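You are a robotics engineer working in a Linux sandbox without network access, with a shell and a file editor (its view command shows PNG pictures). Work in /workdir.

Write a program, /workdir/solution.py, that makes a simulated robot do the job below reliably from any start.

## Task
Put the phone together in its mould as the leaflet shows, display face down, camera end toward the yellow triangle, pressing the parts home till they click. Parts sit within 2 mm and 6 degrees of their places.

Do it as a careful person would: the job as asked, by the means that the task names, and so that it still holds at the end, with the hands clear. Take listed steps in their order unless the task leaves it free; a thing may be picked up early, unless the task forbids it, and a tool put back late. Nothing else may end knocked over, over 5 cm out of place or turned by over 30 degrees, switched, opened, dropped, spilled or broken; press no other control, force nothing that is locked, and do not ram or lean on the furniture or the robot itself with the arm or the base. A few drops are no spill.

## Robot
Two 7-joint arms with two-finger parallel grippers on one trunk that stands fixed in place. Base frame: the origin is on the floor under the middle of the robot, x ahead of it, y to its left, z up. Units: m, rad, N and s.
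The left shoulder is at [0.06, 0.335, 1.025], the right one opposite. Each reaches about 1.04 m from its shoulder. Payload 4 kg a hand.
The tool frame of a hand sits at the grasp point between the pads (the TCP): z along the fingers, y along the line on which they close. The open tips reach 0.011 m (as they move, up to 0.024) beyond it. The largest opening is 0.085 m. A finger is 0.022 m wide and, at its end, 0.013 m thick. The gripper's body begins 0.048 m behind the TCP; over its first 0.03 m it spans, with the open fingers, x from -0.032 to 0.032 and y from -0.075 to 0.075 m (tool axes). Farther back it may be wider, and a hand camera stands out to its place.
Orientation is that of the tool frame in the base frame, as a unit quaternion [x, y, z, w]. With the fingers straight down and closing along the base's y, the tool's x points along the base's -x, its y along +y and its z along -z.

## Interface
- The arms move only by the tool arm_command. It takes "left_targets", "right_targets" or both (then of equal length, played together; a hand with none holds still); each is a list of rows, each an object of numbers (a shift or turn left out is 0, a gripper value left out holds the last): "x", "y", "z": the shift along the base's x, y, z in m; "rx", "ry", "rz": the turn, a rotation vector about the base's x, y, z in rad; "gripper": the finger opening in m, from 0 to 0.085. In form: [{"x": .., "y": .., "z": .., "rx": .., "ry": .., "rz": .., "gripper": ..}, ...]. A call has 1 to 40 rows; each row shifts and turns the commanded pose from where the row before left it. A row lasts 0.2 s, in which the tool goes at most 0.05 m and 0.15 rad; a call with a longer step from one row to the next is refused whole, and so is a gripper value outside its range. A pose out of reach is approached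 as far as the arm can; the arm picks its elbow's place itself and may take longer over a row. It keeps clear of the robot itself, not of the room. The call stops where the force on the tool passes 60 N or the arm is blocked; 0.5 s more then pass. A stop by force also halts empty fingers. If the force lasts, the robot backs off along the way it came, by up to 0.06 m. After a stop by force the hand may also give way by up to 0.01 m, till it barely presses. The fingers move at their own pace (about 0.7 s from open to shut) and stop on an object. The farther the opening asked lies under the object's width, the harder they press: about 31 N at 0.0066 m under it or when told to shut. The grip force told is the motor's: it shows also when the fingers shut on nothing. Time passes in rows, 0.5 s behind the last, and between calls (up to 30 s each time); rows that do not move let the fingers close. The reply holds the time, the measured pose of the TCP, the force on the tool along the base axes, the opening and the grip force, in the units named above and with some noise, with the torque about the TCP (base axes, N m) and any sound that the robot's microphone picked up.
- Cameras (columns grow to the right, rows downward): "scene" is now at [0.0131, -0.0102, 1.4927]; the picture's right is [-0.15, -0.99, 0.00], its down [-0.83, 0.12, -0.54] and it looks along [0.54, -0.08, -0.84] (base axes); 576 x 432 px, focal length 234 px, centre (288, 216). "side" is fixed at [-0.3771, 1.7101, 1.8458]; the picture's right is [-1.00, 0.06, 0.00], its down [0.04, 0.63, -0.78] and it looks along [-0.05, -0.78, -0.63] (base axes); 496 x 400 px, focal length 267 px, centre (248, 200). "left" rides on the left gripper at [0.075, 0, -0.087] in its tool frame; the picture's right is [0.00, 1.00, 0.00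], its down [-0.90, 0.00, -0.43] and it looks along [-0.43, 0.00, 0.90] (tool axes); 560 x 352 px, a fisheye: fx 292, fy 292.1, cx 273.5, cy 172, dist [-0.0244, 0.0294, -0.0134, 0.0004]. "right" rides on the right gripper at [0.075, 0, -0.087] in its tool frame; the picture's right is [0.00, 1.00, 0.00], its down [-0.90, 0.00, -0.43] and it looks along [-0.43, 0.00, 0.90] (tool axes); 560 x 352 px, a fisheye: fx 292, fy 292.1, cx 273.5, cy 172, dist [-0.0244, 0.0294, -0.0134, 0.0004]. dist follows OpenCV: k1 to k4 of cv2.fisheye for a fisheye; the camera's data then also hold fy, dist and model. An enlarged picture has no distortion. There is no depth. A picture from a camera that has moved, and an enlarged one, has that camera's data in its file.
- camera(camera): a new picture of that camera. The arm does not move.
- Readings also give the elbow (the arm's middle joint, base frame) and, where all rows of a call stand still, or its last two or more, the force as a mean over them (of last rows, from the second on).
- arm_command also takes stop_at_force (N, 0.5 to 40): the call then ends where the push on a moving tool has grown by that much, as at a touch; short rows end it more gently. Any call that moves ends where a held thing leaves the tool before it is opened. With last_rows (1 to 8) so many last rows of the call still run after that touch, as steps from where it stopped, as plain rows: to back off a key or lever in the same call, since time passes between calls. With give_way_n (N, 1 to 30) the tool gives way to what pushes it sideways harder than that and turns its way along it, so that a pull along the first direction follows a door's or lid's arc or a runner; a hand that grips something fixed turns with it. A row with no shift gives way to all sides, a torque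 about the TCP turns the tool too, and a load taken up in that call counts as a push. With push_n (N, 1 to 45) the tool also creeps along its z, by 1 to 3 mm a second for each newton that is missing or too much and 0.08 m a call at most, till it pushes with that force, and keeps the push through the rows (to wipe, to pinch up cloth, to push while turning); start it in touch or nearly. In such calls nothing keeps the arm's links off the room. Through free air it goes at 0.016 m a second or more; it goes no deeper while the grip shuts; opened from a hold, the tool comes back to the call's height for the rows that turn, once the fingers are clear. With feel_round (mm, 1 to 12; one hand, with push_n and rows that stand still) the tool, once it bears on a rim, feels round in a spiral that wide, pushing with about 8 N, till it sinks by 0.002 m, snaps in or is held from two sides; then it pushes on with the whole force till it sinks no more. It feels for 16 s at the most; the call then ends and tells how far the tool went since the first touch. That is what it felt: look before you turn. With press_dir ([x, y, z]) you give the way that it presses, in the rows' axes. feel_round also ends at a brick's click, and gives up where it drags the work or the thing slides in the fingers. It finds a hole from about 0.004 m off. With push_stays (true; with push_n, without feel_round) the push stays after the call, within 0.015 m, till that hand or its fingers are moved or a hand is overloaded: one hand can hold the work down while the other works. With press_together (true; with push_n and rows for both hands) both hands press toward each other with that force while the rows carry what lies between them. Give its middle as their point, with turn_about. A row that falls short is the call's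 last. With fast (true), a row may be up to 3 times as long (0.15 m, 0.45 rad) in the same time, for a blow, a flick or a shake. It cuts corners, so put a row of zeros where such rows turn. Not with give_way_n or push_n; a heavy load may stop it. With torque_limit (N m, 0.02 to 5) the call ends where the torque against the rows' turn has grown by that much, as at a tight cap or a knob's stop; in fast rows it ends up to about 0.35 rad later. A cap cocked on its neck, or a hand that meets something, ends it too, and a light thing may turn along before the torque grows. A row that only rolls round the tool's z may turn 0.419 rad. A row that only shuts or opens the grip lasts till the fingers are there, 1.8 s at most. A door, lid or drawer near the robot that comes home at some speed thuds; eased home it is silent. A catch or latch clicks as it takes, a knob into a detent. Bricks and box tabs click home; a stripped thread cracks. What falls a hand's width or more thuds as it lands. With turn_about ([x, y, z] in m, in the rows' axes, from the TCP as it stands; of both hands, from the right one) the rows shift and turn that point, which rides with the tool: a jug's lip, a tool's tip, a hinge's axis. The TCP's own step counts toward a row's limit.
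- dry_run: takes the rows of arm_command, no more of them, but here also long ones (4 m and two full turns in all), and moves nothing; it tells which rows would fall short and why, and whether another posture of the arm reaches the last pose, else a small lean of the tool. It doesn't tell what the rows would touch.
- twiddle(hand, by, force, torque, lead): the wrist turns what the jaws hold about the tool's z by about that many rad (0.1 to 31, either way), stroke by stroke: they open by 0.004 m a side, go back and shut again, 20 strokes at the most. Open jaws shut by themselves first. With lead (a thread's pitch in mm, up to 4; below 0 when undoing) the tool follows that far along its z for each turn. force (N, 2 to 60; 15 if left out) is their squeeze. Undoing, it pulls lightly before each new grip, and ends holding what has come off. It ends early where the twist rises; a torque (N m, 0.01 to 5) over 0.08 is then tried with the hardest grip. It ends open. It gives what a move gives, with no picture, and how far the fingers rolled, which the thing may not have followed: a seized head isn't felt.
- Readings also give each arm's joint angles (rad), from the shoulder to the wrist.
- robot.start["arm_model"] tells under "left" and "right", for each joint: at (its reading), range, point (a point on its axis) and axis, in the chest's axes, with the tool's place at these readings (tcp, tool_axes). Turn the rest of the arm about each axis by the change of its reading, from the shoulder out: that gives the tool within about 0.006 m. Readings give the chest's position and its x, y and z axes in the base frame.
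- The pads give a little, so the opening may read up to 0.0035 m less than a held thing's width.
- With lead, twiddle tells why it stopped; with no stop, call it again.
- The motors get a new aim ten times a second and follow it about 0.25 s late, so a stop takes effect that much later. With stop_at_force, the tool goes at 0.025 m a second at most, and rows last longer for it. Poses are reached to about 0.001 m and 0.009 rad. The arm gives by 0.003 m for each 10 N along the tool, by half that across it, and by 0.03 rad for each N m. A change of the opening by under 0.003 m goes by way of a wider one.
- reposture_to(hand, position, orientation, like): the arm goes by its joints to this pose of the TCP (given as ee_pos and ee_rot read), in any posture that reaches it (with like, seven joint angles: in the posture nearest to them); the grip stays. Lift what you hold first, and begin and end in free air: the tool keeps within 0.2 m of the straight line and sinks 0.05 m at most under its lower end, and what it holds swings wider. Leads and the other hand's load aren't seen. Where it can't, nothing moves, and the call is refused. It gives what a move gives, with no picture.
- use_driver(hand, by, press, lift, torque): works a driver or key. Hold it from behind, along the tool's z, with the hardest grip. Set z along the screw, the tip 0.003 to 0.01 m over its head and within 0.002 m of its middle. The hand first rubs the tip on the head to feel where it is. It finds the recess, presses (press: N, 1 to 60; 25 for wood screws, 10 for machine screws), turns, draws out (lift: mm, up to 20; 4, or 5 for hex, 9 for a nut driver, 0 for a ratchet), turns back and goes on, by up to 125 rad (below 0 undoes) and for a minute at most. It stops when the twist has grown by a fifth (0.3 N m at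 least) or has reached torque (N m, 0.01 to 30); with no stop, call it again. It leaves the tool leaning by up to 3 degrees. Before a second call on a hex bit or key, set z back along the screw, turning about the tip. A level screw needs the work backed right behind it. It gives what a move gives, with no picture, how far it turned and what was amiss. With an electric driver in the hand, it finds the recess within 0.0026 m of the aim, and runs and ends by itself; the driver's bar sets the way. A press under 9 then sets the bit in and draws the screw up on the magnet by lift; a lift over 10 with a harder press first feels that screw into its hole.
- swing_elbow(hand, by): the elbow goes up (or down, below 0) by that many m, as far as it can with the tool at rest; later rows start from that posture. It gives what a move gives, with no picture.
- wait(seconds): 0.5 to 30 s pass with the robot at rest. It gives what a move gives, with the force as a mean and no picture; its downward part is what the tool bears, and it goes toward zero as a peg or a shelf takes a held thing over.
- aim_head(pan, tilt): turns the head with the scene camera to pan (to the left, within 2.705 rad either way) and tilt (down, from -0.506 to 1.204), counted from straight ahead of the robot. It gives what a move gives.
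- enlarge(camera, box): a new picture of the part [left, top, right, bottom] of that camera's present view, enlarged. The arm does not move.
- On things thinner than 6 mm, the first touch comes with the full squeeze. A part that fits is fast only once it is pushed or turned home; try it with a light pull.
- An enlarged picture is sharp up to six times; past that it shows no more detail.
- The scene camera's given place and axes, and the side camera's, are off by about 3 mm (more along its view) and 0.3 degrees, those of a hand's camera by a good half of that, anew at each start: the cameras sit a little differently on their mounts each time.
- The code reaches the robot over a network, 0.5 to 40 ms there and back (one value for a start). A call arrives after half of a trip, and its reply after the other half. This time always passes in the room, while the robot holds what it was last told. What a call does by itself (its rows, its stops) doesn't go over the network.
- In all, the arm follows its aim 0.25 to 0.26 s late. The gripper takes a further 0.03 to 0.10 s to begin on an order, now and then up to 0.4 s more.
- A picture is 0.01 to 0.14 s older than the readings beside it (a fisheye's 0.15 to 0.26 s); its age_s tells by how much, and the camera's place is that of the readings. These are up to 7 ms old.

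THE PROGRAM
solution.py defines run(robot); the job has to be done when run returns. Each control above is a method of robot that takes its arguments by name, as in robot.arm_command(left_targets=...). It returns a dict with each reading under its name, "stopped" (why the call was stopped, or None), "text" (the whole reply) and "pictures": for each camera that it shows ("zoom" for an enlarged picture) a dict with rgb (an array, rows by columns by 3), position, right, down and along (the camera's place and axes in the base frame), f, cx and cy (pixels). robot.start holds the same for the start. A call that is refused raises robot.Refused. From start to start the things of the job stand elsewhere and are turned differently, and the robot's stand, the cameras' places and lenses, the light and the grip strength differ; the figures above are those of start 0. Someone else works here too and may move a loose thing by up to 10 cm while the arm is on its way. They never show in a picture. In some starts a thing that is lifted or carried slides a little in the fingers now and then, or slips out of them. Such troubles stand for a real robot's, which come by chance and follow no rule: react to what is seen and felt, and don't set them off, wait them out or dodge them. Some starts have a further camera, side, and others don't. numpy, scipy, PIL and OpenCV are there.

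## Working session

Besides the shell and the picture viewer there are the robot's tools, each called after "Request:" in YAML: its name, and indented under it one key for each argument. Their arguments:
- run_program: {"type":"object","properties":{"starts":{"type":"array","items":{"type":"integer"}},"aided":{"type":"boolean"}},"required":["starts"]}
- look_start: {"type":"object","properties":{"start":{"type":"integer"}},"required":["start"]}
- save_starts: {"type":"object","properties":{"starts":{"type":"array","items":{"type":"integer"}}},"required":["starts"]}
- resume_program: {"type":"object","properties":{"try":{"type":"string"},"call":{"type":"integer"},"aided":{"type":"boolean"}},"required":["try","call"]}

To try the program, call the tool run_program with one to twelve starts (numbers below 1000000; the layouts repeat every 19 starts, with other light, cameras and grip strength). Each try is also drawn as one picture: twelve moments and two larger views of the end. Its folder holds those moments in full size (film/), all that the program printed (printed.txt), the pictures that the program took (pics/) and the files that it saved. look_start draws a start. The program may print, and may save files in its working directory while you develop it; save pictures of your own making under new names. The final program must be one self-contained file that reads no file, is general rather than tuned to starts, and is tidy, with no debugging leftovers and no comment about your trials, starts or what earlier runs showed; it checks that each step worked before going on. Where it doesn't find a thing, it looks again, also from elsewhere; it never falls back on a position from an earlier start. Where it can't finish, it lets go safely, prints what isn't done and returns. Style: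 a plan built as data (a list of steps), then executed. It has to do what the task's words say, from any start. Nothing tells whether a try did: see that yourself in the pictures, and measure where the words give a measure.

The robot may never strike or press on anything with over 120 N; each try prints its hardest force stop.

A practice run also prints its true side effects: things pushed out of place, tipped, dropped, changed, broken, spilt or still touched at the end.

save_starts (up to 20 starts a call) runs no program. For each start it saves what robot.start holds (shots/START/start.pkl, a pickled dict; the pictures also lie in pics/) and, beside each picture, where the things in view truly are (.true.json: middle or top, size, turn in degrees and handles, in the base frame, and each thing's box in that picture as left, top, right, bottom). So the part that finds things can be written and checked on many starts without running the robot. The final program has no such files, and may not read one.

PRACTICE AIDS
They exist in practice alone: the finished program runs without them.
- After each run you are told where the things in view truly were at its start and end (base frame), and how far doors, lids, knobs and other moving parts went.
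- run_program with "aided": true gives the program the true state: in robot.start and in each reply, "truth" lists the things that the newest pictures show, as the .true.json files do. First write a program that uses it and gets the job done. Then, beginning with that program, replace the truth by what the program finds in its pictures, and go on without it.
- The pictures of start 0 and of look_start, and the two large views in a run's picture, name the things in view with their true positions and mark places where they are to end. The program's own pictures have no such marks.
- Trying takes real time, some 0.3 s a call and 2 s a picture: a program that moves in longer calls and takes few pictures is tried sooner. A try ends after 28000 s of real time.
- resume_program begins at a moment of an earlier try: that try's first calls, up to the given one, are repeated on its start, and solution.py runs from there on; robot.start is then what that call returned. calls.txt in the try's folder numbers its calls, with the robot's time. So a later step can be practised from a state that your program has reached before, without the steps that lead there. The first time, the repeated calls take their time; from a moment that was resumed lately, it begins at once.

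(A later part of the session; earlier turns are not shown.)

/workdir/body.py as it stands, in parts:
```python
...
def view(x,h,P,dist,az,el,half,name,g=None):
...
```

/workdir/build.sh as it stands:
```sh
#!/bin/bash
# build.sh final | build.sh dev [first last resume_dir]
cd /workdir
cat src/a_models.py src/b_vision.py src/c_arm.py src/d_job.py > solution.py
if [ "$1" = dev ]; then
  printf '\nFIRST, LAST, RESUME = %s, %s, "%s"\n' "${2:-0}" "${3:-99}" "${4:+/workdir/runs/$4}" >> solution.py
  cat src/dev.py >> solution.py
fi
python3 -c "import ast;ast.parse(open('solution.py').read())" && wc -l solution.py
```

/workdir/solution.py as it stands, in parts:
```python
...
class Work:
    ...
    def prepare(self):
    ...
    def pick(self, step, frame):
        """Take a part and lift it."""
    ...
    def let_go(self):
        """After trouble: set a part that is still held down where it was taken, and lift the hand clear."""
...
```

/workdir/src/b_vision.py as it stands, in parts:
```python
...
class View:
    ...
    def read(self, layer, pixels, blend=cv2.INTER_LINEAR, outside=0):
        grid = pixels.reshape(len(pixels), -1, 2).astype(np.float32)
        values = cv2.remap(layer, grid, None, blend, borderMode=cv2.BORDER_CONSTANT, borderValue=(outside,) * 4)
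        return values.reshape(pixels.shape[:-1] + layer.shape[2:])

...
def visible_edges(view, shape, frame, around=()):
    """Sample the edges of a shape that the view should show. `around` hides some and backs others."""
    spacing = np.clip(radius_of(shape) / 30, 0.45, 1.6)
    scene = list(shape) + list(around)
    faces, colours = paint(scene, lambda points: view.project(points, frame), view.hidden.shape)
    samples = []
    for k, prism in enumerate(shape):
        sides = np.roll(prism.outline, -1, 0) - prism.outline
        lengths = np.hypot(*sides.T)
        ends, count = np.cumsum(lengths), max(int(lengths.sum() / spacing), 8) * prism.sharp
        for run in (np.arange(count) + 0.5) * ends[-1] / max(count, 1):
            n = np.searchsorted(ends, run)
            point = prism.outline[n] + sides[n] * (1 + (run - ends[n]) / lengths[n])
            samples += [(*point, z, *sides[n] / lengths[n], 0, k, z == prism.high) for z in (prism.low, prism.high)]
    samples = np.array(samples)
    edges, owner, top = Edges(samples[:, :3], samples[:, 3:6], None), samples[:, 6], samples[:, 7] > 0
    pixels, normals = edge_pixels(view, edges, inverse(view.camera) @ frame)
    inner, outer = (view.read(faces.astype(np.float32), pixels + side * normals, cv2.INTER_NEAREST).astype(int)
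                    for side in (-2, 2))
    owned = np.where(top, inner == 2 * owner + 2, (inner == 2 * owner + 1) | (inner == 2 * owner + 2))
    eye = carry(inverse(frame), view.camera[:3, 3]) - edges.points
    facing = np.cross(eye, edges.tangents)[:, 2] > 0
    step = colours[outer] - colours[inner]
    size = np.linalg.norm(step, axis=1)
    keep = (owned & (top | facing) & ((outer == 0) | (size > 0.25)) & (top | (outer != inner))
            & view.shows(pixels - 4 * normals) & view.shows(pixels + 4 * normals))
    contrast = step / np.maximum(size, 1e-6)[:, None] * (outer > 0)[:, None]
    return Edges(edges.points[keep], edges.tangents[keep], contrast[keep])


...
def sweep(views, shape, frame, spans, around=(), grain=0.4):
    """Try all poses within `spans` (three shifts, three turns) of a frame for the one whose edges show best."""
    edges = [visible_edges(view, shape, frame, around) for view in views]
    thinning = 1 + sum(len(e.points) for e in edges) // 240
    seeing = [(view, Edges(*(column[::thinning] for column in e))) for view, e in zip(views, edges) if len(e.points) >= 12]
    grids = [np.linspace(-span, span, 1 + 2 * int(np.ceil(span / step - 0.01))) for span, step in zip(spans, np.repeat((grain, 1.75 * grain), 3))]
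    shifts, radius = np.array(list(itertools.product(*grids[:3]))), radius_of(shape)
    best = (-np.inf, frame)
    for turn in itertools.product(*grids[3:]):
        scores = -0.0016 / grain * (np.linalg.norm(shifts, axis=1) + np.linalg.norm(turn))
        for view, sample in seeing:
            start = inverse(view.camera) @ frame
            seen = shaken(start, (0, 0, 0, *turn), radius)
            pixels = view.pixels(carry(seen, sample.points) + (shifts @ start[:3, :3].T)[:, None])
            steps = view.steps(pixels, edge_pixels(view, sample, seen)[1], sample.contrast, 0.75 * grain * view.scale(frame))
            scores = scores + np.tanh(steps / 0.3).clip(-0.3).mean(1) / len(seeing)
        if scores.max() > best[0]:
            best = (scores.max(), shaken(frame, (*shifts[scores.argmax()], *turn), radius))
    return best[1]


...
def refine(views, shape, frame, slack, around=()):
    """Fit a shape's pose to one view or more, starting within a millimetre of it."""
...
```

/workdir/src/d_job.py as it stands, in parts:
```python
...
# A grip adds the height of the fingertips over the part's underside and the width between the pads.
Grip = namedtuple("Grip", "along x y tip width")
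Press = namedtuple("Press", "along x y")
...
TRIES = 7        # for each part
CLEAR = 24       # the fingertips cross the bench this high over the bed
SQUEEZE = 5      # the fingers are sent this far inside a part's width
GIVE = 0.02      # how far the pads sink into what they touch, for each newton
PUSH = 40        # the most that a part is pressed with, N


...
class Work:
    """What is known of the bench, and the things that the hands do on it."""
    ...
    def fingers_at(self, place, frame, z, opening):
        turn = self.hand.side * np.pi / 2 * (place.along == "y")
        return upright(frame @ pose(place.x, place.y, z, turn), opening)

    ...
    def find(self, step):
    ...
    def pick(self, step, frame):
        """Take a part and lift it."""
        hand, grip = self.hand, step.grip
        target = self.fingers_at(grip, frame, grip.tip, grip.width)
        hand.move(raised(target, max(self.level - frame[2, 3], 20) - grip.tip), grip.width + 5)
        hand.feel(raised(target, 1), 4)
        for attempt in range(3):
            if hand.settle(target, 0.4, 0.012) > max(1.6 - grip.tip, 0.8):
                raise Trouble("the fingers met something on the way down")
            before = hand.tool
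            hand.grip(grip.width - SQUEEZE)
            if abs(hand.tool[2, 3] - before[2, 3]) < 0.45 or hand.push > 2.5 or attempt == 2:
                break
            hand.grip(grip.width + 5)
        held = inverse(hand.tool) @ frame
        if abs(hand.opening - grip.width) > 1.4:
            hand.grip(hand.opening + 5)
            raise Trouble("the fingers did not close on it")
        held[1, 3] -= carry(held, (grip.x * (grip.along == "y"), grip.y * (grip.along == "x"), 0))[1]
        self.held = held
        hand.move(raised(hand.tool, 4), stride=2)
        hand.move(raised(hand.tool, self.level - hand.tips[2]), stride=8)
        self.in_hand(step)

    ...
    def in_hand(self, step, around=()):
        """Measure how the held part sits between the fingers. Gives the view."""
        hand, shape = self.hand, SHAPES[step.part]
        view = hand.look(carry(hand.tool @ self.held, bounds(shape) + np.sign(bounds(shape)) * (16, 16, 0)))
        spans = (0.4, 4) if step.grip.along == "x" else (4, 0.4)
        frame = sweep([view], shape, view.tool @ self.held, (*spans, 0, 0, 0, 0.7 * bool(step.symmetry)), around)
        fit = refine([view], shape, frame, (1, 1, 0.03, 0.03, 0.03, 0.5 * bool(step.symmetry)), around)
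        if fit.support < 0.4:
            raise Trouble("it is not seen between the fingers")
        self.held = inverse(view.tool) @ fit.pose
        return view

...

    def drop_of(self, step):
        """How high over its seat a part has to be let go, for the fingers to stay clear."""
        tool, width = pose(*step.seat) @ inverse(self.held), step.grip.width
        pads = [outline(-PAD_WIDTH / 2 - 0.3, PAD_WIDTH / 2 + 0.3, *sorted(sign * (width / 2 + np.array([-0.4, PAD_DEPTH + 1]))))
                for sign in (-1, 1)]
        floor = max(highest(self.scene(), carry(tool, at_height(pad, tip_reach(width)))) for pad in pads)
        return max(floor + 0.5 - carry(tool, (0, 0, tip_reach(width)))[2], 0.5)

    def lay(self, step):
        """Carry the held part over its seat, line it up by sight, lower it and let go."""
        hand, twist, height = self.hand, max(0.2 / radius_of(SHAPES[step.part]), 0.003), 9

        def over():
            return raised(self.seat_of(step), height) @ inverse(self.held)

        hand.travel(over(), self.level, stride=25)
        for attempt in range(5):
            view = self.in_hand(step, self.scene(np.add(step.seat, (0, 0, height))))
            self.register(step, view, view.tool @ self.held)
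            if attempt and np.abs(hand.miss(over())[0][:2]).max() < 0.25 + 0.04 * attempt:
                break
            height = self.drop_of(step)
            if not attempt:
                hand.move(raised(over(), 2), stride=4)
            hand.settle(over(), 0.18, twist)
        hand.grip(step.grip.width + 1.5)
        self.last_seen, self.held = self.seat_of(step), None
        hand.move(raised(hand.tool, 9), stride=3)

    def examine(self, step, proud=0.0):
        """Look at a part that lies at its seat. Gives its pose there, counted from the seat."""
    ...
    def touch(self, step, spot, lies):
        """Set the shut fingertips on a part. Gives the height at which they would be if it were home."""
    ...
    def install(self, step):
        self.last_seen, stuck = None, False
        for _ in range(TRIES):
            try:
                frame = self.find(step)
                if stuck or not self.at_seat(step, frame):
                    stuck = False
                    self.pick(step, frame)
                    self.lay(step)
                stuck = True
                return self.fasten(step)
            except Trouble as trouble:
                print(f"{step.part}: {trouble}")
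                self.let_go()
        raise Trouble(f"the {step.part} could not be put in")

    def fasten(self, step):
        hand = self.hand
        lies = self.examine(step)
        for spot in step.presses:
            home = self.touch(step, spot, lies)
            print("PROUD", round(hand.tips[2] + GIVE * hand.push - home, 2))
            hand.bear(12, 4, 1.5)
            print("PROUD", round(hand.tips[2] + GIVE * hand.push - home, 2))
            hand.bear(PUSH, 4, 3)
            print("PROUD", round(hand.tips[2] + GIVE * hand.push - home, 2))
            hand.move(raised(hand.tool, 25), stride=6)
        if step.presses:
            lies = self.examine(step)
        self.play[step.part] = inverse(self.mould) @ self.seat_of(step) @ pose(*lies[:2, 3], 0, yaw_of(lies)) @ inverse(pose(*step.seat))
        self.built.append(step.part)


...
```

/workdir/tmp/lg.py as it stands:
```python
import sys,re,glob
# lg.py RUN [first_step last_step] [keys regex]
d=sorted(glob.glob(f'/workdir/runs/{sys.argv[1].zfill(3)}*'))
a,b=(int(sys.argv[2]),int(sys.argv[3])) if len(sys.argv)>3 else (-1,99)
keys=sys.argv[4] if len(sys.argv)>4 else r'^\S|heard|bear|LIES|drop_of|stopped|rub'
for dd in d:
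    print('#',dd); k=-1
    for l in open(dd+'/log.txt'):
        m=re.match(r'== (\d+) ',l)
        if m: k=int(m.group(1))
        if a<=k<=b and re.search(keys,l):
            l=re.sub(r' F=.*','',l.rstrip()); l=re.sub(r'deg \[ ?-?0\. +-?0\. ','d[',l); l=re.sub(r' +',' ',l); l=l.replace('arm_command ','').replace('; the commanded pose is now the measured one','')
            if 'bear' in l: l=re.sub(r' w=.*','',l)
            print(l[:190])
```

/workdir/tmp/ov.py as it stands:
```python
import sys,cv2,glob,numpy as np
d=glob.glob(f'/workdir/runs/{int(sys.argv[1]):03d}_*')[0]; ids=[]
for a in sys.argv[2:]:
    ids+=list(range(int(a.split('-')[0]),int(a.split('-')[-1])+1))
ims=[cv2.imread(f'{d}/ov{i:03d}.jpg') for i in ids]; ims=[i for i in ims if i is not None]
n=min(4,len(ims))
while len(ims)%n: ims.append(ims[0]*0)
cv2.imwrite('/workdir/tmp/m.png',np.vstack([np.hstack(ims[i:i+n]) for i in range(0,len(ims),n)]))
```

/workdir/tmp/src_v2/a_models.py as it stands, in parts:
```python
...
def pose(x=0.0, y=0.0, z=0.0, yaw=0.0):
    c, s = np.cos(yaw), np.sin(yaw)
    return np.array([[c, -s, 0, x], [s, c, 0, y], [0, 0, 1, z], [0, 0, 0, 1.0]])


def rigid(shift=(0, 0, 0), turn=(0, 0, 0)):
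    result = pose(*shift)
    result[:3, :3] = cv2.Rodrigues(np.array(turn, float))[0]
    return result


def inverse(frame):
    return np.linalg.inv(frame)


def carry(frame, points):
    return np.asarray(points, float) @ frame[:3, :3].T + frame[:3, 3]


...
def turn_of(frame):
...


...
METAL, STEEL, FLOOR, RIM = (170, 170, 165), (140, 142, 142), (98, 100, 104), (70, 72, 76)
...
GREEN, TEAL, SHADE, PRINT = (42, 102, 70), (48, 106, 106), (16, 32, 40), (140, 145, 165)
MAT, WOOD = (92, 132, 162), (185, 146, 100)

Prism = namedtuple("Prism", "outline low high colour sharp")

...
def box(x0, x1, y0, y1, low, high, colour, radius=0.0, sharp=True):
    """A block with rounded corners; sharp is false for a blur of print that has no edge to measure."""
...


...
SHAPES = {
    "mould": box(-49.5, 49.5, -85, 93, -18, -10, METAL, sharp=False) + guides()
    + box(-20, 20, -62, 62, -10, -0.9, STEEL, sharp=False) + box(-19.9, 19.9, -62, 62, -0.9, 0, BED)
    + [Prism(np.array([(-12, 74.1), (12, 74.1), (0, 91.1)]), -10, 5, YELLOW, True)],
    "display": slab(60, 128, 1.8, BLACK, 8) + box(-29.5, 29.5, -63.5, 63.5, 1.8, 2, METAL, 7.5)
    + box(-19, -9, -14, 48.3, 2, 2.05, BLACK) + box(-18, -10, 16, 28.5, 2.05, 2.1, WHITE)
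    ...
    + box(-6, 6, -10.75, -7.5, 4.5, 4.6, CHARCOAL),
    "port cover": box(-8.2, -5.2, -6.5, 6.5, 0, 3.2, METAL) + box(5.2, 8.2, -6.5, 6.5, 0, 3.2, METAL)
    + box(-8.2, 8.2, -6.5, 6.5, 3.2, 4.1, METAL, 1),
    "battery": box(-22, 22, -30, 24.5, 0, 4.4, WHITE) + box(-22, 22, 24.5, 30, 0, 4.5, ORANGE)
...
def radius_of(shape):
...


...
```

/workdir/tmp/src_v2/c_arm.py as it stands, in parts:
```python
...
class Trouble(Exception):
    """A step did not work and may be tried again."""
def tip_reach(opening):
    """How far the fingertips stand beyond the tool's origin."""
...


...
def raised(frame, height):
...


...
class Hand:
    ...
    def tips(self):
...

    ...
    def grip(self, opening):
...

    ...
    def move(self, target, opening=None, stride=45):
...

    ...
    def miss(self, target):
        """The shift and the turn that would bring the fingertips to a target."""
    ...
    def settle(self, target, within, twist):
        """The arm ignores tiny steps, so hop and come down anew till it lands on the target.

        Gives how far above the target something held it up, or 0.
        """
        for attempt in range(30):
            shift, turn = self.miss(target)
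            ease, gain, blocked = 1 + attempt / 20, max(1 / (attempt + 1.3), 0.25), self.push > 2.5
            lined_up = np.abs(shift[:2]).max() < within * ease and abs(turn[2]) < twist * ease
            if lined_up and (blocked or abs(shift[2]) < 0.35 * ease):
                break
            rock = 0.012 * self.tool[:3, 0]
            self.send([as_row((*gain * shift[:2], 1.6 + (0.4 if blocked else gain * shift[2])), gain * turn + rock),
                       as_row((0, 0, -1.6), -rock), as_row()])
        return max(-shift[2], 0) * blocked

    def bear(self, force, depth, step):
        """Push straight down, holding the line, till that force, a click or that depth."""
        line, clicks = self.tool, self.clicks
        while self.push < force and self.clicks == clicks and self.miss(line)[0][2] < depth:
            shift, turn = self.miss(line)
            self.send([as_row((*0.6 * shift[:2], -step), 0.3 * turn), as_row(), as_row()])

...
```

View /workdir/tmp/m.png

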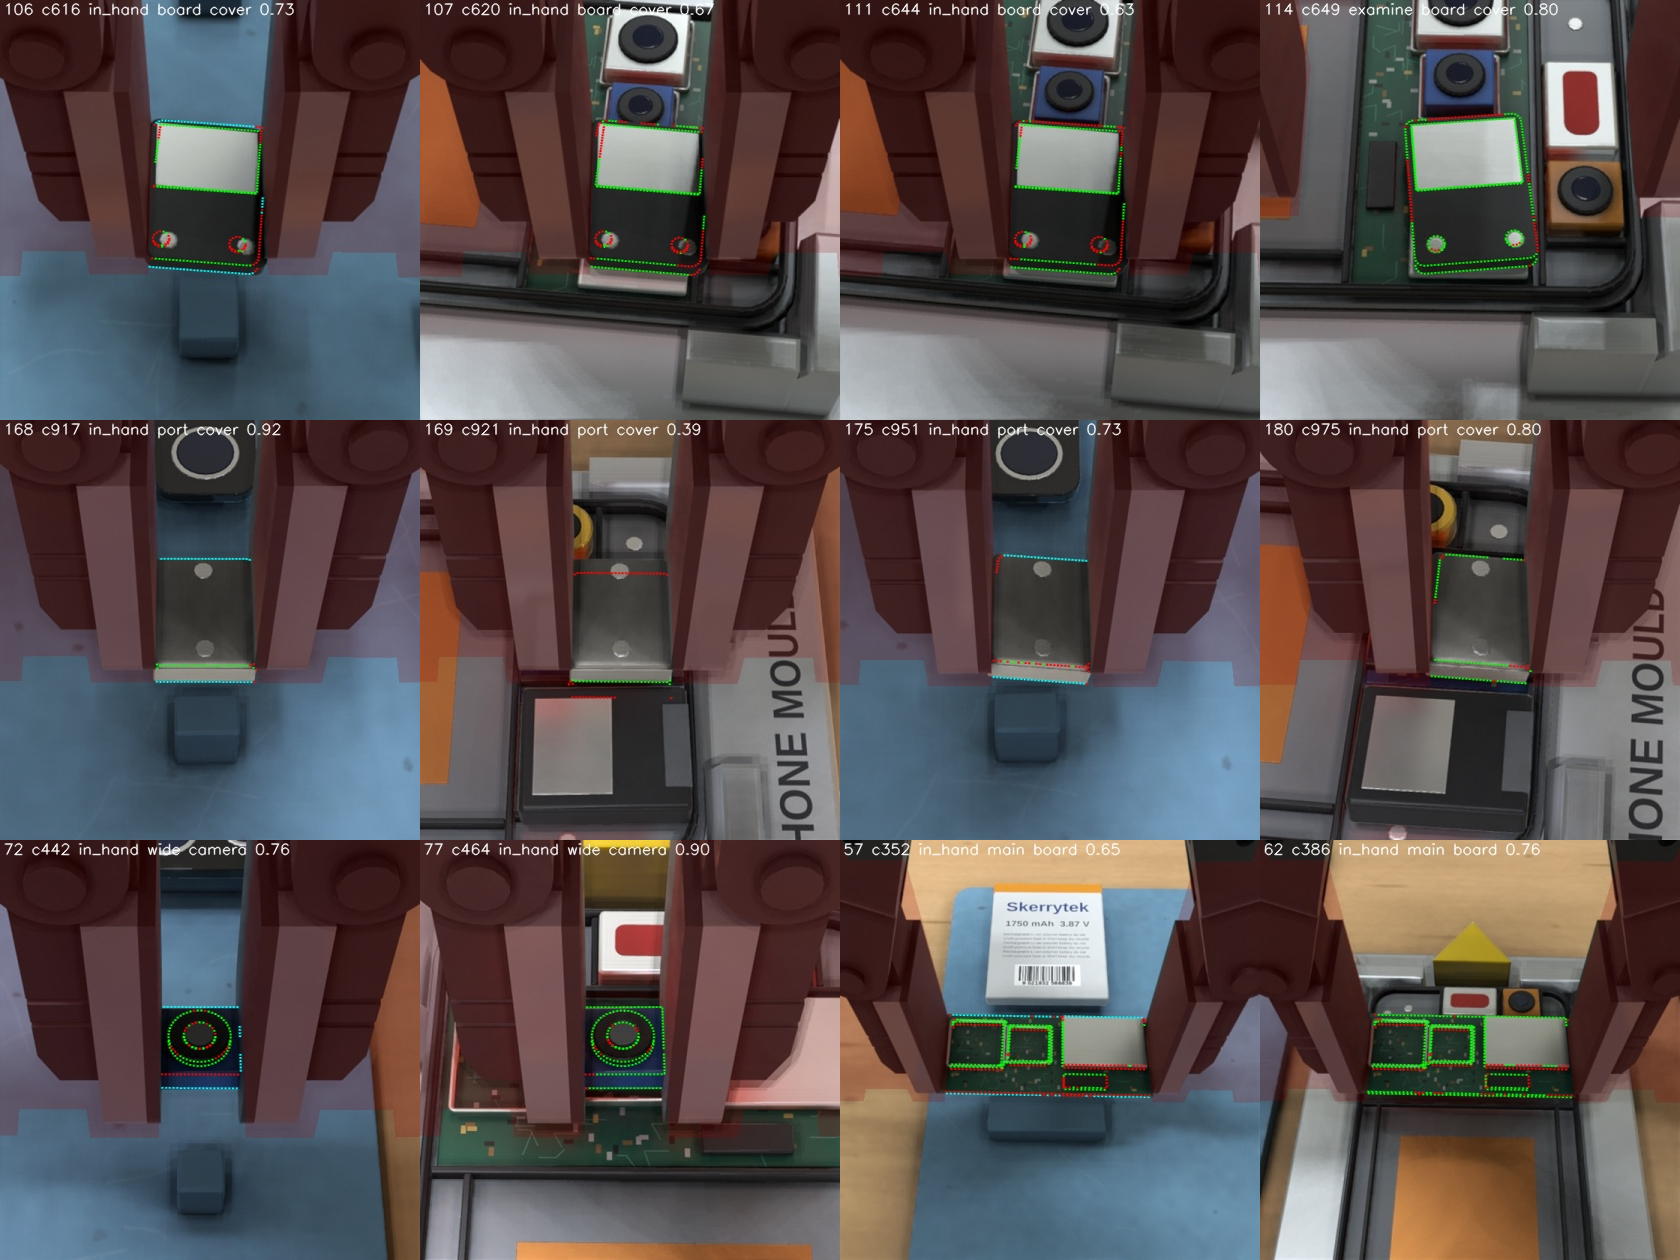

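```bash
cd /workdir && python3 - <<'E'
p='src/a_models.py'; s=open(p).read()
s=s.replace('''MAT, WOOD = (92, 132, 162), (185, 146, 100)
''','''MAT, WOOD = (92, 132, 162), (185, 146, 100)
MIRROR = (165, 165, 160)     # bare metal, which may look lighter or darker than what lies beside it
''')
s=s.replace('''    "port cover": box(-8.2, -5.2, -6.5, 6.5, 0, 3.2, METAL) + box(5.2, 8.2, -6.5, 6.5, 0, 3.2, METAL)
    + box(-8.2, 8.2, -6.5, 6.5, 3.2, 4.1, METAL, 1),''','''    "port cover": box(-8.2, -5.2, -6.5, 6.5, 0, 3.2, MIRROR) + box(5.2, 8.2, -6.5, 6.5, 0, 3.2, MIRROR)
    + box(-8.2, 8.2, -6.5, 6.5, 3.2, 4.1, MIRROR, 1),''')
open(p,'w').write(s)

p='src/b_vision.py'; s=open(p).read()
s=s.replace('''    keep = (owned & (top | facing) & ((outer == 0) | (size > 0.25)) & (top | (outer != inner))''','''    known = np.array([False] + [p.colour != MIRROR for p in scene for _ in range(2)])
    known = known[inner] & known[outer]
    keep = (owned & (top | facing) & (~known | (size > 0.25)) & (outer != inner)''')
s=s.replace("[:, None] * (outer > 0)[:, None]","[:, None] * known[:, None]")
s=s.replace('''    best = (-np.inf, frame)
    for turn in itertools.product(*grids[3:]):
        scores = -0.0016 / grain * (np.linalg.norm(shifts, axis=1) + np.linalg.norm(turn))''','''    best, toll = (-np.inf, frame), 1.2 / grain / max(sum(len(sample.points) for _, sample in seeing), 12)
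    for turn in itertools.product(*grids[3:]):
        scores = -toll * (np.linalg.norm(shifts, axis=1) + np.linalg.norm(turn))''')
open(p,'w').write(s)

p='src/c_arm.py'; s=open(p).read()
s=s.replace('''        for attempt in range(30):
            shift, turn = self.miss(target)''','''        clicks = self.clicks
        for attempt in range(30):
            shift, turn = self.miss(target)''')
s=s.replace('''            if lined_up and (blocked or abs(shift[2]) < 0.35 * ease):''','''            if self.clicks > clicks or lined_up and (blocked or abs(shift[2]) < 0.35 * ease):''')
s=s.replace('''        """Push straight down, holding the line, till that force, a click or that depth."""
        line, clicks = self.tool, self.clicks
        while self.push < force and self.clicks == clicks and self.miss(line)[0][2] < depth:''','''        """Push straight down, holding the line, till that force or that depth."""
        line = self.tool
        while self.push < force and self.miss(line)[0][2] < depth:''')
open(p,'w').write(s)

p='src/d_job.py'; s=open(p).read()
a=s.index('Grip = namedtuple'); b=s.index('SEATS =')
s=s[:a]+'''# A part that clicks rests on its catch, that much over its seat, till it is pressed with up to that force.
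Grip = namedtuple("Grip", "along x y tip width")
Press = namedtuple("Press", "along x y")
Step = namedtuple("Step", "part host seat symmetry grip catch force presses")

PLAN = [
    Step("display", "mould", (0, 0, 0), 1, Grip("x", 0, 0, -2, 60), 0, 6, [Press("x", 0, 0)]),
    Step("middle frame", "display", (0, 0, 2.5), 1, Grip("x", 0, 0, -2, 60), 1.2, 14, [Press("x", 0, -7)]),
    Step("selfie camera", "middle frame", (14.5, 56, 3.5), 4, Grip("x", 0, 0, 0.2, 10), 0, 7, [Press("x", 0, 0)]),
    Step("earpiece", "middle frame", (0, 56, 3.5), 2, Grip("y", -3, 0, 0.6, 10), 0, 7, [Press("y", -3, 0)]),
    Step("main board", "middle frame", (0, 36.75, 3.5), 1, Grip("x", 0, -1, -2.4, 54), 1.2, 9, [Press("y", 2, 0)]),
    Step("wide camera", "main board", (-4.9, 38.9, 4.3), 4, Grip("x", 0, 0, -0.3, 9.8), 1.2, 7, [Press("y", 0, 0)]),
    Step("main camera", "main board", (-18.8, 38.9, 4.3), 4, Grip("y", -3.2, 0, 0.2, 12.8), 1.2, 7, [Press("y", -3, 0)]),
    Step("board cover", "main board", (15.1, 40.2, 5.8), 1, Grip("y", 0.5, 0, -1.2, 16.4), 1.2, 7, [Press("y", 0.5, 0)]),
    Step("vibration motor", "middle frame", (22.3, -44, 3.5), 0, Grip("x", 0, 0, 0.4, 9.2), 1.2, 7, [Press("x", 0, 0)]),
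    Step("charging board", "middle frame", (7.2, -50.1, 3.5), 1, Grip("x", 0, -10.5, 0.9, 8.8), 1.2, 9, [Press("x", 0, -5)]),
    Step("loudspeaker", "middle frame", (-12.2, -50.1, 3.5), 1, Grip("y", 0, 0, 1, 21.4), 1.2, 9, [Press("y", 0, 0)]),
    Step("port cover", "charging board", (7.2, -54.4, 4.3), 2, Grip("y", 1.5, 0, 0.5, 13), 1.2, 9, [Press("x", 0, 0)]),
    Step("battery", "middle frame", (0, -7.4, 3.5), 1, Grip("x", 0, 0, 0.8, 44), 1.2, 12, [Press("x", 0, 0)]),
    Step("link cable", "middle frame", (9.85, -7.5, 5.3), 1, Grip("x", 0, 0, -0.8, 11), 1.2, 9,
         [Press("x", 0, 0), Press("y", 0, 30), Press("y", 0, -30)]),
    Step("back", "middle frame", (0, 0, 3.5), 1, Grip("x", 0, 0, 2, 60), 1.2, 25, [Press("x", 0, 0), Press("x", 0, 20), Press("x", 0, -30)]),
    Step("lens cover", "back", (-12.35, 38.9, 10.4), 1, Grip("y", 0, 0, -1.2, 18), 1.2, 9, [Press("y", 0, 0)]),
]
'''+s[b:]
s=s.replace("SQUEEZE = 5      #","SQUEEZE = 4      #").replace("PUSH = 40        # the most that a part is pressed with, N\n","")
s=s.replace('''        held = inverse(hand.tool) @ frame
        if abs''','''        askew = turn_of(inverse(target) @ hand.tool)[2]
        held = inverse(hand.tool) @ frame @ pose(grip.x, grip.y, 0, -askew) @ pose(-grip.x, -grip.y)
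        if abs''')
a=s.index('        spans = (0.4, 4)'); b=s.index('        if fit.support < 0.4:\n            raise Trouble("it is not seen between')
s=s[:a]+'''        axes = [0, 1, 2, 3, 4, 5] if step.grip.along == "x" else [1, 0, 2, 4, 3, 5]
        frame = sweep([view], shape, view.tool @ self.held, np.take((0.4, 4, 0, 0, 0.7, 0), axes), around)
        fit = refine([view], shape, frame, np.take((0.5, 1, 0.03, 0.03, 0.3, 0.002 * radius_of(shape)), axes), around)
'''+s[b:]
s=s.replace('''        return max(floor + 0.5 - carry(tool, (0, 0, tip_reach(width)))[2], 0.5)''','''        return max(floor + 0.5 - carry(tool, (0, 0, tip_reach(width)))[2], step.catch + 0.6)''')
s=s.replace('''tool, width = pose(*step.seat) @ inverse(self.held), step.grip.width''','''tool, width = pose(*step.seat) @ inverse(self.unrolled(step)), step.grip.width''')
s=s.replace('''    def drop_of(self, step):''','''    def unrolled(self, step):
        """The held part's pose, were it not rolled between the pads; it falls level as they open."""
        across = np.eye(3)["xy".index(step.grip.along)]
        rolled = self.held[:3, :3] @ across
        return self.held @ rigid(turn=np.cross(across, self.held[2, :3]) * -rolled[2])

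    def drop_of(self, step):''')
s=s.replace("height) @ inverse(self.held)\n","height) @ inverse(self.unrolled(step))\n")
s=s.replace('''        hand, twist, height = self.hand, max(0.2 / radius_of(SHAPES[step.part]), 0.003), 9
''','''        hand, height, clicks = self.hand, 9, self.hand.clicks
        within = 0.45 if step.host == "mould" else 0.22
''')
s=s.replace("< 0.25 + 0.04 * attempt:","< within + 0.05 * attempt:")
s=s.replace('''            hand.settle(over(), 0.18, twist)
''','''            hand.settle(over(), within, max(within / radius_of(SHAPES[step.part]), 0.0035))
            if hand.clicks > clicks:
                break
''')
a=s.index('    def fasten(self'); b=s.index('        self.play[step.part] =')
s=s[:a]+'''    def fasten(self, step):
        hand = self.hand
        lies = self.examine(step, step.catch)
        for spot in step.presses:
            home = self.touch(step, spot, lies)
            print("PROUD", round(hand.tips[2] + GIVE * hand.push - home, 2))
            hand.bear(step.force, 4, 1.5)
            print("PROUD", round(hand.tips[2] + GIVE * hand.push - home, 2))
            hand.move(raised(hand.tool, 16), stride=4)
        lies = self.examine(step)
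'''+s[b:]
s=s.replace('''        self.last_seen, stuck = None, False
        for _ in range(TRIES):
            try:
                frame = self.find(step)
''','''        self.last_seen, stuck = None, False
        for _ in range(TRIES):
            frame = self.find(step)
            try:
''')
open(p,'w').write(s)
E
python3 - <<'E'
exec(open('/workdir/tmp/lv.py').read())
# check unrolled + yaw alignment maths
class H: side=1
w=Work.__new__(Work); w.hand=H()
for st in (PLAN[0],PLAN[7]):
    g=st.grip; fr=pose(500,20,750,-1.5); t=w.fingers_at(g,fr,g.tip,g.width)
    tool=pose(*t[:3,3])@pose(yaw=0.02)@pose(*-t[:3,3])@t
    askew=turn_of(inverse(t)@tool)[2]
    held=inverse(tool)@fr@pose(g.x,g.y,0,-askew)@pose(-g.x,-g.y)
    print(held[:3,:3].round(4))
    w.held=held@rigid(turn=(0.05,0.1,0)); print(turn_of(inverse(held)@w.unrolled(st)).round(3))
E
```

```text
[[-0. -1.  0.]
 [-1.  0.  0.]
 [ 0.  0. -1.]]
[0.05 0.   0.  ]
[[ 1. -0.  0.]
 [-0. -1.  0.]
 [ 0.  0. -1.]]
[ 0.   0.1 -0. ]
```

```bash
cd /workdir && cat > tmp/e6.py <<'E'
TAIL=30
def _run(robot):
    w = Work(robot); w.prepare()
    for k, tips in ((13, (-0.8, -0.8, -1.5, -0.3)), (7, (-1.2, -1.2, -0.6)), (11, (0.5, 0.5)), (15, (-1.2, -1.2))):
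        w.last_seen = None
        for tip in tips:
            step = PLAN[k]._replace(grip=PLAN[k].grip._replace(tip=tip))
            try:
                w.last_seen = None
                frame = w.find(step); w.pick(step, frame)
                p = w.hand.tool @ w.held
                print(step.part, tip, 'tip over foot', round(-carry(inverse(w.held), (0,0,tip_reach(w.hand.opening)))[2]*-1, 2), 'roll', np.degrees(turn_of(inverse(w.held) @ w.unrolled(step))), 'w', w.hand.opening)
            except Trouble as t: print(step.part, tip, t); w.let_go(); break
            w.let_go()
E
./build.sh dev 0 99 016_start0 && cat tmp/e6.py >> solution.py
```

```text
1187 solution.py
```

Request:
resume_program:
  try: "016_start0"
  call: 89

```text
start 0: the program ran to its end; ended at 443 s after 252 calls; force stops 0; side effects: none; picture: runs/025_start0/film.png
truly, at the start (base frame, m): cleaned display middle [0.438, 0.174, 0.754], turned -89.0 degrees; earpiece middle [0.421, -0.223, 0.755], turned -89.0 degrees; selfie camera middle [0.469, -0.222, 0.755], turned -89.0 degrees; vibration motor middle [0.517, -0.221, 0.755], turned -89.0 degrees; middle frame middle [0.439, 0.084, 0.755], turned -89.0 degrees; main board middle [0.548, 0.175, 0.754], turned -89.0 degrees; board cover middle [0.549, 0.085, 0.754], turned -89.0 degrees; small battery middle [0.622, 0.176, 0.755], turned -89.0 degrees; link cable middle [0.623, 0.086, 0.755], turned -89.0 degrees; phone back middle [0.463, -0.132, 0.756], turned -89.0 degrees; charging board middle [0.583, -0.116, 0.755], turned -89.0 degrees; main camera middle [0.584, -0.174, 0.755], turned -89.0 degrees; wide camera middle [0.585, -0.232, 0.755], turned -89.0 degrees; loudspeaker middle [0.647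, -0.115, 0.755], turned -89.0 degrees; port cover middle [0.648, -0.173, 0.755], turned -89.0 degrees; lens cover middle [0.649, -0.231, 0.754], turned -89.0 degrees
truly, at the end (base frame, m): cleaned display middle [0.438, 0.174, 0.754], turned -89.0 degrees; earpiece middle [0.421, -0.223, 0.755], turned -89.0 degrees; selfie camera middle [0.469, -0.222, 0.755], turned -89.0 degrees; vibration motor middle [0.517, -0.221, 0.755], turned -89.0 degrees; middle frame middle [0.439, 0.084, 0.755], turned -89.0 degrees; main board middle [0.548, 0.176, 0.754], turned -89.0 degrees; board cover middle [0.55, 0.084, 0.754], turned -89.0 degrees; small battery middle [0.622, 0.177, 0.755], turned -89.0 degrees; link cable middle [0.623, 0.088, 0.755], turned -89.0 degrees; phone back middle [0.463, -0.132, 0.756], turned -89.0 degrees; charging board middle [0.583, -0.116, 0.755], turned -89.0 degrees; main camera middle [0.584, -0.174, 0.755], turned -89.0 degrees; wide camera middle [0.585, -0.232, 0.755], turned -89.0 degrees; loudspeaker middle [0.647, -0.115, 0.755], turned -89.0 degrees; port cover middle [0.648, -0.172, 0.755], turned -88.0 degrees; lens cover middle [0.65, -0.229, 0.754], turned -88.0 degrees
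link cable -0.8 tip over foot -0.51 roll [0.   0.04 0.  ] w 10.8
link cable -0.8 tip over foot -0.4 roll [ 0.    0.21 -0.  ] w 10.9
link cable -1.5 tip over foot -1.21 roll [ 0.   -0.04 -0.  ] w 10.8
link cable -0.3 tip over foot -0.21 roll [-0.    0.02  0.  ] w 11.1
board cover -1.2 tip over foot -1.45 roll [ 2.68 -0.   -0.01] w 16.2
board cover -1.2 tip over foot -0.53 roll [ 2.85  0.   -0.01] w 16.9
board cover -0.6 tip over foot -0.98 roll [-0.88 -0.   -0.  ] w 16.1
port cover 0.5 tip over foot 0.52 roll [ 0.1 -0.   0. ] w 13.2
port cover 0.5 tip over foot 0.62 roll [ 0.53  0.   -0.  ] w 13.100000000000001
lens cover -1.2 tip over foot -1.31 roll [ 2.7  0.  -0. ] w 17.8
lens cover -1.2 tip over foot -0.98 roll [-2.5 -0.   0. ] w 18.2
```

```bash
cd /workdir && ./build.sh dev 0 99 016_start0
```

```text
1187 solution.py
```

Request:
resume_program:
  try: "016_start0"
  call: 89

```text
start 0: the program ran to its end; ended at 1292 s after 953 calls; force stops 0; side effects: none; picture: runs/026_start0/film.png
truly, at the start (base frame, m): cleaned display middle [0.438, 0.174, 0.754], turned -89.0 degrees; earpiece middle [0.421, -0.223, 0.755], turned -89.0 degrees; selfie camera middle [0.469, -0.222, 0.755], turned -89.0 degrees; vibration motor middle [0.517, -0.221, 0.755], turned -89.0 degrees; middle frame middle [0.439, 0.084, 0.755], turned -89.0 degrees; main board middle [0.548, 0.175, 0.754], turned -89.0 degrees; board cover middle [0.549, 0.085, 0.754], turned -89.0 degrees; small battery middle [0.622, 0.176, 0.755], turned -89.0 degrees; link cable middle [0.623, 0.086, 0.755], turned -89.0 degrees; phone back middle [0.463, -0.132, 0.756], turned -89.0 degrees; charging board middle [0.583, -0.116, 0.755], turned -89.0 degrees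; main camera middle [0.584, -0.174, 0.755], turned -89.0 degrees; wide camera middle [0.585, -0.232, 0.755], turned -89.0 degrees; loudspeaker middle [0.647, -0.115, 0.755], turned -89.0 degrees; port cover middle [0.648, -0.173, 0.755], turned -89.0 degrees; lens cover middle [0.649, -0.231, 0.754], turned -89.0 degrees
truly, at the end (base frame, m): cleaned display middle [0.505, -0.015, 0.759], turned -90.0 degrees; earpiece middle [0.561, -0.015, 0.764], turned -90.0 degrees; selfie camera middle [0.561, -0.03, 0.764], turned -90.0 degrees; vibration motor middle [0.461, -0.038, 0.764], turned -87.0 degrees; middle frame middle [0.505, -0.015, 0.762], turned -90.0 degrees; main board middle [0.542, -0.015, 0.763], turned -90.0 degrees; board cover middle [0.545, -0.03, 0.766], turned -90.0 degrees; small battery middle [0.622, 0.176, 0.755], turned -89.0 degrees; link cable middle [0.623, 0.086, 0.755], turned -89.0 degrees; phone back middle [0.463, -0.132, 0.756], turned -89.0 degrees; charging board middle [0.455, -0.022, 0.764], turned -90.0 degrees; main camera middle [0.544, 0.003, 0.765], turned -90.0 degrees; wide camera middle [0.544, -0.01, 0.765], turned -92.0 degrees; loudspeaker middle [0.455, -0.003, 0.764], turned -90.0 degrees; port cover middle [0.649, -0.2, 0.747], turned 95.0 degrees; lens cover middle [0.649, -0.231, 0.754], turned -89.0 degrees
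PROUD -0.26
PROUD 0.3
PROUD 0.23
PROUD 0.42
PROUD 0.25
port cover: it is not seen between the fingers
port cover: it is not seen between the fingers
port cover: the fingers met something on the way down
port cover: it is not seen between the fingers
port cover: it is not seen between the fingers
port cover: the fingers met something on the way down
port cover: it is not seen between the fingers
Traceback (most recent call last):
<run_path>.Trouble: the port cover could not be put in
== done port cover calls 330 real 558s
```

```bash
cd /workdir; python3 tmp/lg.py 26 0 10 '^==|^[a-z]|heard|bear|LIES|stopped|PROUD' | sed 's/ tips.*//; s/examine([0-9]): //' | awk '{printf "%s%s", $0, (/^== done/ ? "\n" : " |")}' | cut -c1-520; python3 tmp/lg.py 26 11 11 '^\S|in_hand|grip|inspect|heard|settle' | cut -c1-130 | head -50
```

```text
# /workdir/runs/026_start0 |== 0 display (call 89) | [125] LIES [-0.16 0.36 -0.01] deg [-0.05 -0.01 -0.16] | [133] bear(5): clicks 0 3.7/-0 2.6/-1 2.2/1 2.2/2 2.1/4 |PROUD 0.2 | [134] bear(1): clicks 0 2.0/7 |PROUD 0.16 | [139] LIES [-0.13 0.76 -0.01] deg [-0.09 -0.01 -0.18] |== done display calls 50 real 64s
== 1 middle frame (call 139) | [182] LIES [ 0.14 -0.04 1.23] deg [ 0.19 -0.01 -0.06] | [190] bear(4): clicks 0 5.3/1 4.5/-1 4.4/3 4.2/4 |PROUD 0.74 | [191] ['heard: snap'] | [194] bear(4): clicks 1 3.3/6 3.3/7 3.2/9 3.1/14 |PROUD -0.16 | [199] LIES [ 0.2 -0.2 0.03] deg [ 0.19 -0.01 -0.04] |== done middle frame calls 60 real 79s
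== 2 selfie camera (call 199) | [240] LIES [ 0.04 -0.07 0. ] deg [ 0.38 -0.05 0.15] | [251] bear(4): clicks 0 9.7/-1 8.4/-1 8.0/2 7.9/4 |PROUD 0.01 | [253] bear(2): clicks 0 7.9/6 7.8/8 |PROUD -0.01 | [257] LIES [ 0.34 -0.3 0. ] deg [ 0.45 -0.07 0.33] |== done selfie camera calls 58 real 78s
== 3 earpiece (call 257) | [288] LIES [-0.38 0.27 0. ] deg [-0.03 -0.52 0.15] | [297] bear(4): clicks 0 8.1/0 7.6/-1 7.5/3 7.4/4 |PROUD -0.14 | [299] bear(2): clicks 0 7.3/4 7.2/8 |PROUD -0.25 | [303] LIES [ 0.15 -0.42 0. ] deg [-0.03 -0.41 -0.01] |== done earpiece calls 46 real 63s
== 4 main board (call 303) | [366] LIES [-0.15 0.03 1.2 ] deg [ 0.06 -0.05 0.38] | [373] ['heard: snap'] | [375] bear(5): clicks 2 7.5/0 6.8/2 5.7/2 5.7/3 5.6/5 |PROUD -0.1 | [377] bear(2): clicks 2 5.5/8 5.5/9 |PROUD -0.11 | [382] LIES [ 0.01 0.18 -0. ] deg [ 0.01 -0.05 0.2 ] |== done main board calls 79 real 120s
== 5 wide camera (call 382) | [418] LIES [ 0.34 -0.02 1.2 ] deg [ 0.37 -0.04 0.68] | [425] ['heard: snap'] | [427] bear(5): clicks 1 10.3/-0 10.0/2 9.1/1 9.0/3 8.8/5 |PROUD 0.63 | [429] bear(2): clicks 1 8.8/6 8.7/8 |PROUD 0.58 | [433] LIES [0.06 0.14 0. ] deg [ 0.33 -0. -2.31] |== done wide camera calls 51 real 78s
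== 6 main camera (call 433) | [483] LIES [-0.33 0.01 1.2 ] deg [-0.04 0.16 0.64] | [489] ['heard: snap'] | [492] bear(3): clicks 2 9.1/1 9.0/3 8.9/5 |PROUD 0.23 | [494] bear(2): clicks 2 8.8/5 8.6/9 |PROUD 0.01 | [498] LIES [ 0.01 -0.08 0. ] deg [-0.05 0.19 0.31] |== done main camera calls 65 real 105s
== 7 board cover (call 498) | [537] LIES [-0.14 -0.03 1.2 ] deg [ 0.05 -0.16 0.02] | [546] ['heard: snap'] | [547] bear(4): clicks 3 10.7/0 9.7/-0 8.4/2 8.3/4 |PROUD -0.23 | [550] bear(3): clicks 3 8.2/6 8.2/7 8.0/9 |PROUD -0.43 | [554] LIES [-0.22 0.23 0. ] deg [-0. -0.16 0.18] |== done board cover calls 56 real 77s
== 8 vibration motor (call 554) | [593] LIES [ 0.35 -0.94 1.2 ] deg [-0.11 -0. -0.16] | [602] bear(5): clicks 2 9.5/-0 8.0/-0 7.5/0 7.5/2 7.3/5 |PROUD -0.27 | [604] bear(2): clicks 2 7.2/7 7.2/10 |PROUD -0.26 | [608] LIES [ 0.39 -0.35 -0. ] deg [-0.04 0.04 -0.02] |== done vibration motor calls 54 real 71s
== 9 charging board (call 608) | [648] LIES [-0.36 -0.13 1.2 ] deg [ 0.32 -0.11 -0.24] | [657] ['heard: snap'] | [657] bear(3): clicks 3 8.8/0 8.1/2 7.3/4 |PROUD 0.3 | [660] bear(3): clicks 3 7.1/7 7.0/8 7.1/10 |PROUD 0.23 | [664] LIES [ 0. -0.1 0. ] deg [ 0.28 0.03 -0.29] |== done charging board calls 56 real 86s
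== 10 loudspeaker (call 664) | [698] LIES [0.48 0.14 1.2 ] deg [-0.05 0.18 0.49] | [705] ['heard: snap'] | [705] bear(3): clicks 4 9.8/1 9.4/2 8.5/4 |PROUD 0.42 | [708] bear(3): clicks 4 8.4/5 8.3/8 8.2/11 |PROUD 0.25 | [712] LIES [ 0.3 -0.15 0. ] deg [-0.04 0.24 0.35] |== done loudspeaker calls 48 real 71s
# /workdir/runs/026_start0
== 11 port cover (call 712)
 ov158 inspect port cover s=0.88 at [158.23 142.78 -4.7 ] d[ 1.31] moved [-0.03 -0.02 -0.14]
 ov159 inspect port cover s=0.82 at [158.47 142.8 -5. ] d[ 1.3] moved [ 0.09 0.02 -0. ]
 [729] settle(9): 0.0 miss [-0.08 -0.18 -0.12] [-2. 7. -1.] tips [159.79 142.91 -4.31] w=17.7 gf=0.1
 [730] grip(1): tips [159.99 143.01 -4.28] w=13.4 gf=15.3
 ov160 in_hand port cover s=0.71 at [159.68 143.08 23.6 ] deg [0.09 0.02 1.35] moved [-0.19 0. -0. ]
 ov161 in_hand port cover s=0.58 at [ 7.9 -54.4 11.9] deg [-0.3 0. -0.19] moved [-0.02 0.02 0. ]
 [754] settle(15): 0.0 miss [-0. 0.29 0.38] [4. 3. 2.] tips [ 9.34 -53.92 7.82] w=13.1 gf=15.0
 ov163 in_hand port cover s=0.48 at [ 6.03 -53.53 7.09] deg [ 0.02 -0.25 -0.27] moved [ 0.23 -0.04 0. ]
 [760] settle(4): 0.0 miss [ 0.06 0.06 -0.12] [3. 1. 1.] tips [ 11. -54.36 8.32] w=13.1 gf=16.0
 ov165 in_hand port cover s=0.30 at [ 7.33 -53.57 7.79] deg [-0.03 -0.17 -0.27] moved [-0.17 -0.01 -0. ]
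port cover: it is not seen between the fingers
 [767] grip(1): tips [161.69 143.83 -1.23] w=16.8 gf=0.1
 ov170 inspect port cover s=0.73 at [175.82 144.73 -12.14] d[ 2.76] moved [-0.72 -0.04 1.23]
 ov171 inspect port cover s=0.73 at [175.73 144.75 -12.06] deg [0.34 1.06 2.85] moved [-0.04 -0.02 0.51]
 [791] settle(5): 0.0 miss [-0.5 0.38 0.14] [-2. 4. 2.] tips [177.69 145.3 -11.71] w=17.9 gf=0.0
 [792] grip(1): tips [176.9 145.24 -11.48] w=12.9 gf=16.5
 ov172 in_hand port cover s=0.72 at [174.55 144.1 22.66] deg [0.71 0.02 2.65] moved [-0.04 0. -0. ]
 ov173 in_hand port cover s=0.59 at [ 7.03 -54.11 12.27] deg [ 0.65 0.34 -0.27] moved [-0.02 0.01 -0. ]
 [817] settle(16): 0.4 miss [ 0.01 0.28 -0.42] [ 3. 1. -6.] tips [ 10.5 -54.06 8.62] w=12.9 gf=15.9
 ov175 in_hand port cover s=0.51 at [ 5.72 -53.46 7.96] deg [ 0.47 -0.07 0.22] moved [-0.29 0.05 -0. ]
 [824] settle(5): 0.0 miss [-0.22 -0.07 -0.32] [1. 3. 3.] tips [ 12.47 -54.03 8.52] w=12.9 gf=16.3
 ov177 in_hand port cover s=0.28 at [ 8.15 -53.6 7.96] deg [ 0.75 -0.07 -0.27] moved [ 0.03 -0.05 -0. ]
port cover: it is not seen between the fingers
 [831] grip(1): tips [181.2 143.25 -10.34] w=16.5 gf=0.1
 ov182 inspect port cover s=0.74 at [179.35 143.76 -12.63] d[ 2.72] moved [-0.89 -0.04 1.66]
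 ov183 inspect port cover s=0.81 at [180.94 143.87 -14.97] deg [ 0.75 -18.6 2.7 ] moved [0.85 0. 1.02]
 [851] settle(1): 4.4 miss [-0.41 0.01 -4.42] [ 1. -4. -3.] tips [182.19 144.34 -9.52] w=18.2 gf=0.1
port cover: the fingers met something on the way down
 ov188 inspect port cover s=0.71 at [179.4 143.49 -13.27] d[ 2.89] moved [-0.34 -0.1 0.53]
 ov189 inspect port cover s=0.77 at [179.4 143.8 -13.27] deg [ 4.46 -0.26 3.74] moved [0.07 0.21 0.13]
 [872] settle(2): 1.0 miss [-0.14 -0.03 -0.95] [-0. -0. -5.] tips [180.86 143.99 -11.72] w=18.3 gf=0.6
 [873] grip(1): tips [180.53 144.5 -11.9 ] w=13.3 gf=15.3
 ov190 in_hand port cover s=0.58 at [179.23 145.29 22.39] deg [ 4.82 -0.37 3.94] moved [-0.36 -0.01 0. ]
 ov191 in_hand port cover s=0.42 at [ 8.2 -54.21 14.51] deg [-0.03 0.11 -0.59] moved [-0.02 0.05 0. ]
 [887] settle(5): 0.0 miss [-0.08 0.06 0.18] [ 1. -4. -3.] tips [ 8.34 -54. 8.32] w=13.3 gf=15.3
 ov193 in_hand port cover s=0.55 at [ 5.71 -53.61 7.21] deg [-0.13 -0.06 0.3 ] moved [ 0.24 -0.03 0. ]
 [892] settle(3): 0.0 miss [ 0.23 -0.03 -0.12] [-0. -3. -3.] tips [ 10.4 -54.66 8.32] w=13.3 gf=15.6
 ov195 in_hand port cover s=0.32 at [ 7.2 -53.79 6.91] deg [0.52 0.02 0.38] moved [-0.28 -0.02 -0. ]
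port cover: it is not seen between the fingers
 [899] grip(1): tips [181.67 143.25 -10.15] w=17.6 gf=0.0
 ov200 inspect port cover s=0.71 at [179.87 143.58 -13.08] d[ 4.39] moved [-0.75 -0.02 1.33]
 ov201 inspect port cover s=0.68 at [179.91 143.6 -13.13] deg [ 0.15 -0.43 4.34] moved [-0.3 -0.01 0.48]
 [921] settle(3): 0.0 miss [-0.37 -0.2 -0.1 ] [ 1. -1. -2.] tips [181.17 144.06 -12.4 ] w=18.2 gf=0.0
 [922] grip(1): tips [181.17 144.06 -12.48] w=13.1 gf=16.5
 ov202 in_hand port cover s=0.70 at [180.4 144.06 23.12] deg [0.37 0.01 4.51] moved [ 0.07 -0. 0. ]
 ov203 in_hand port cover s=0.65 at [ 6.99 -52.48 12.82] deg [ 0.71 -0.02 0.05] moved [ 0.05 -0.02 0. ]
 [934] settle(3): 0.0 miss [-0.05 -0.12 -0.22] [-1. -6. 4.] tips [ 8.77 -53.53 8.42] w=13.1 gf=16.2
 ov205 in_hand port cover s=0.68 at [ 5.26 -53.03 8.13] deg [0.25 0.06 0.05] moved [ 0.1 0.03 -0. ]
```

```bash
cd /workdir && rm -f tmp/m.png; python3 tmp/ov.py 26 156 157 160 161 162 163 164 165 170 183 190 205
```

```text
(no output)
```

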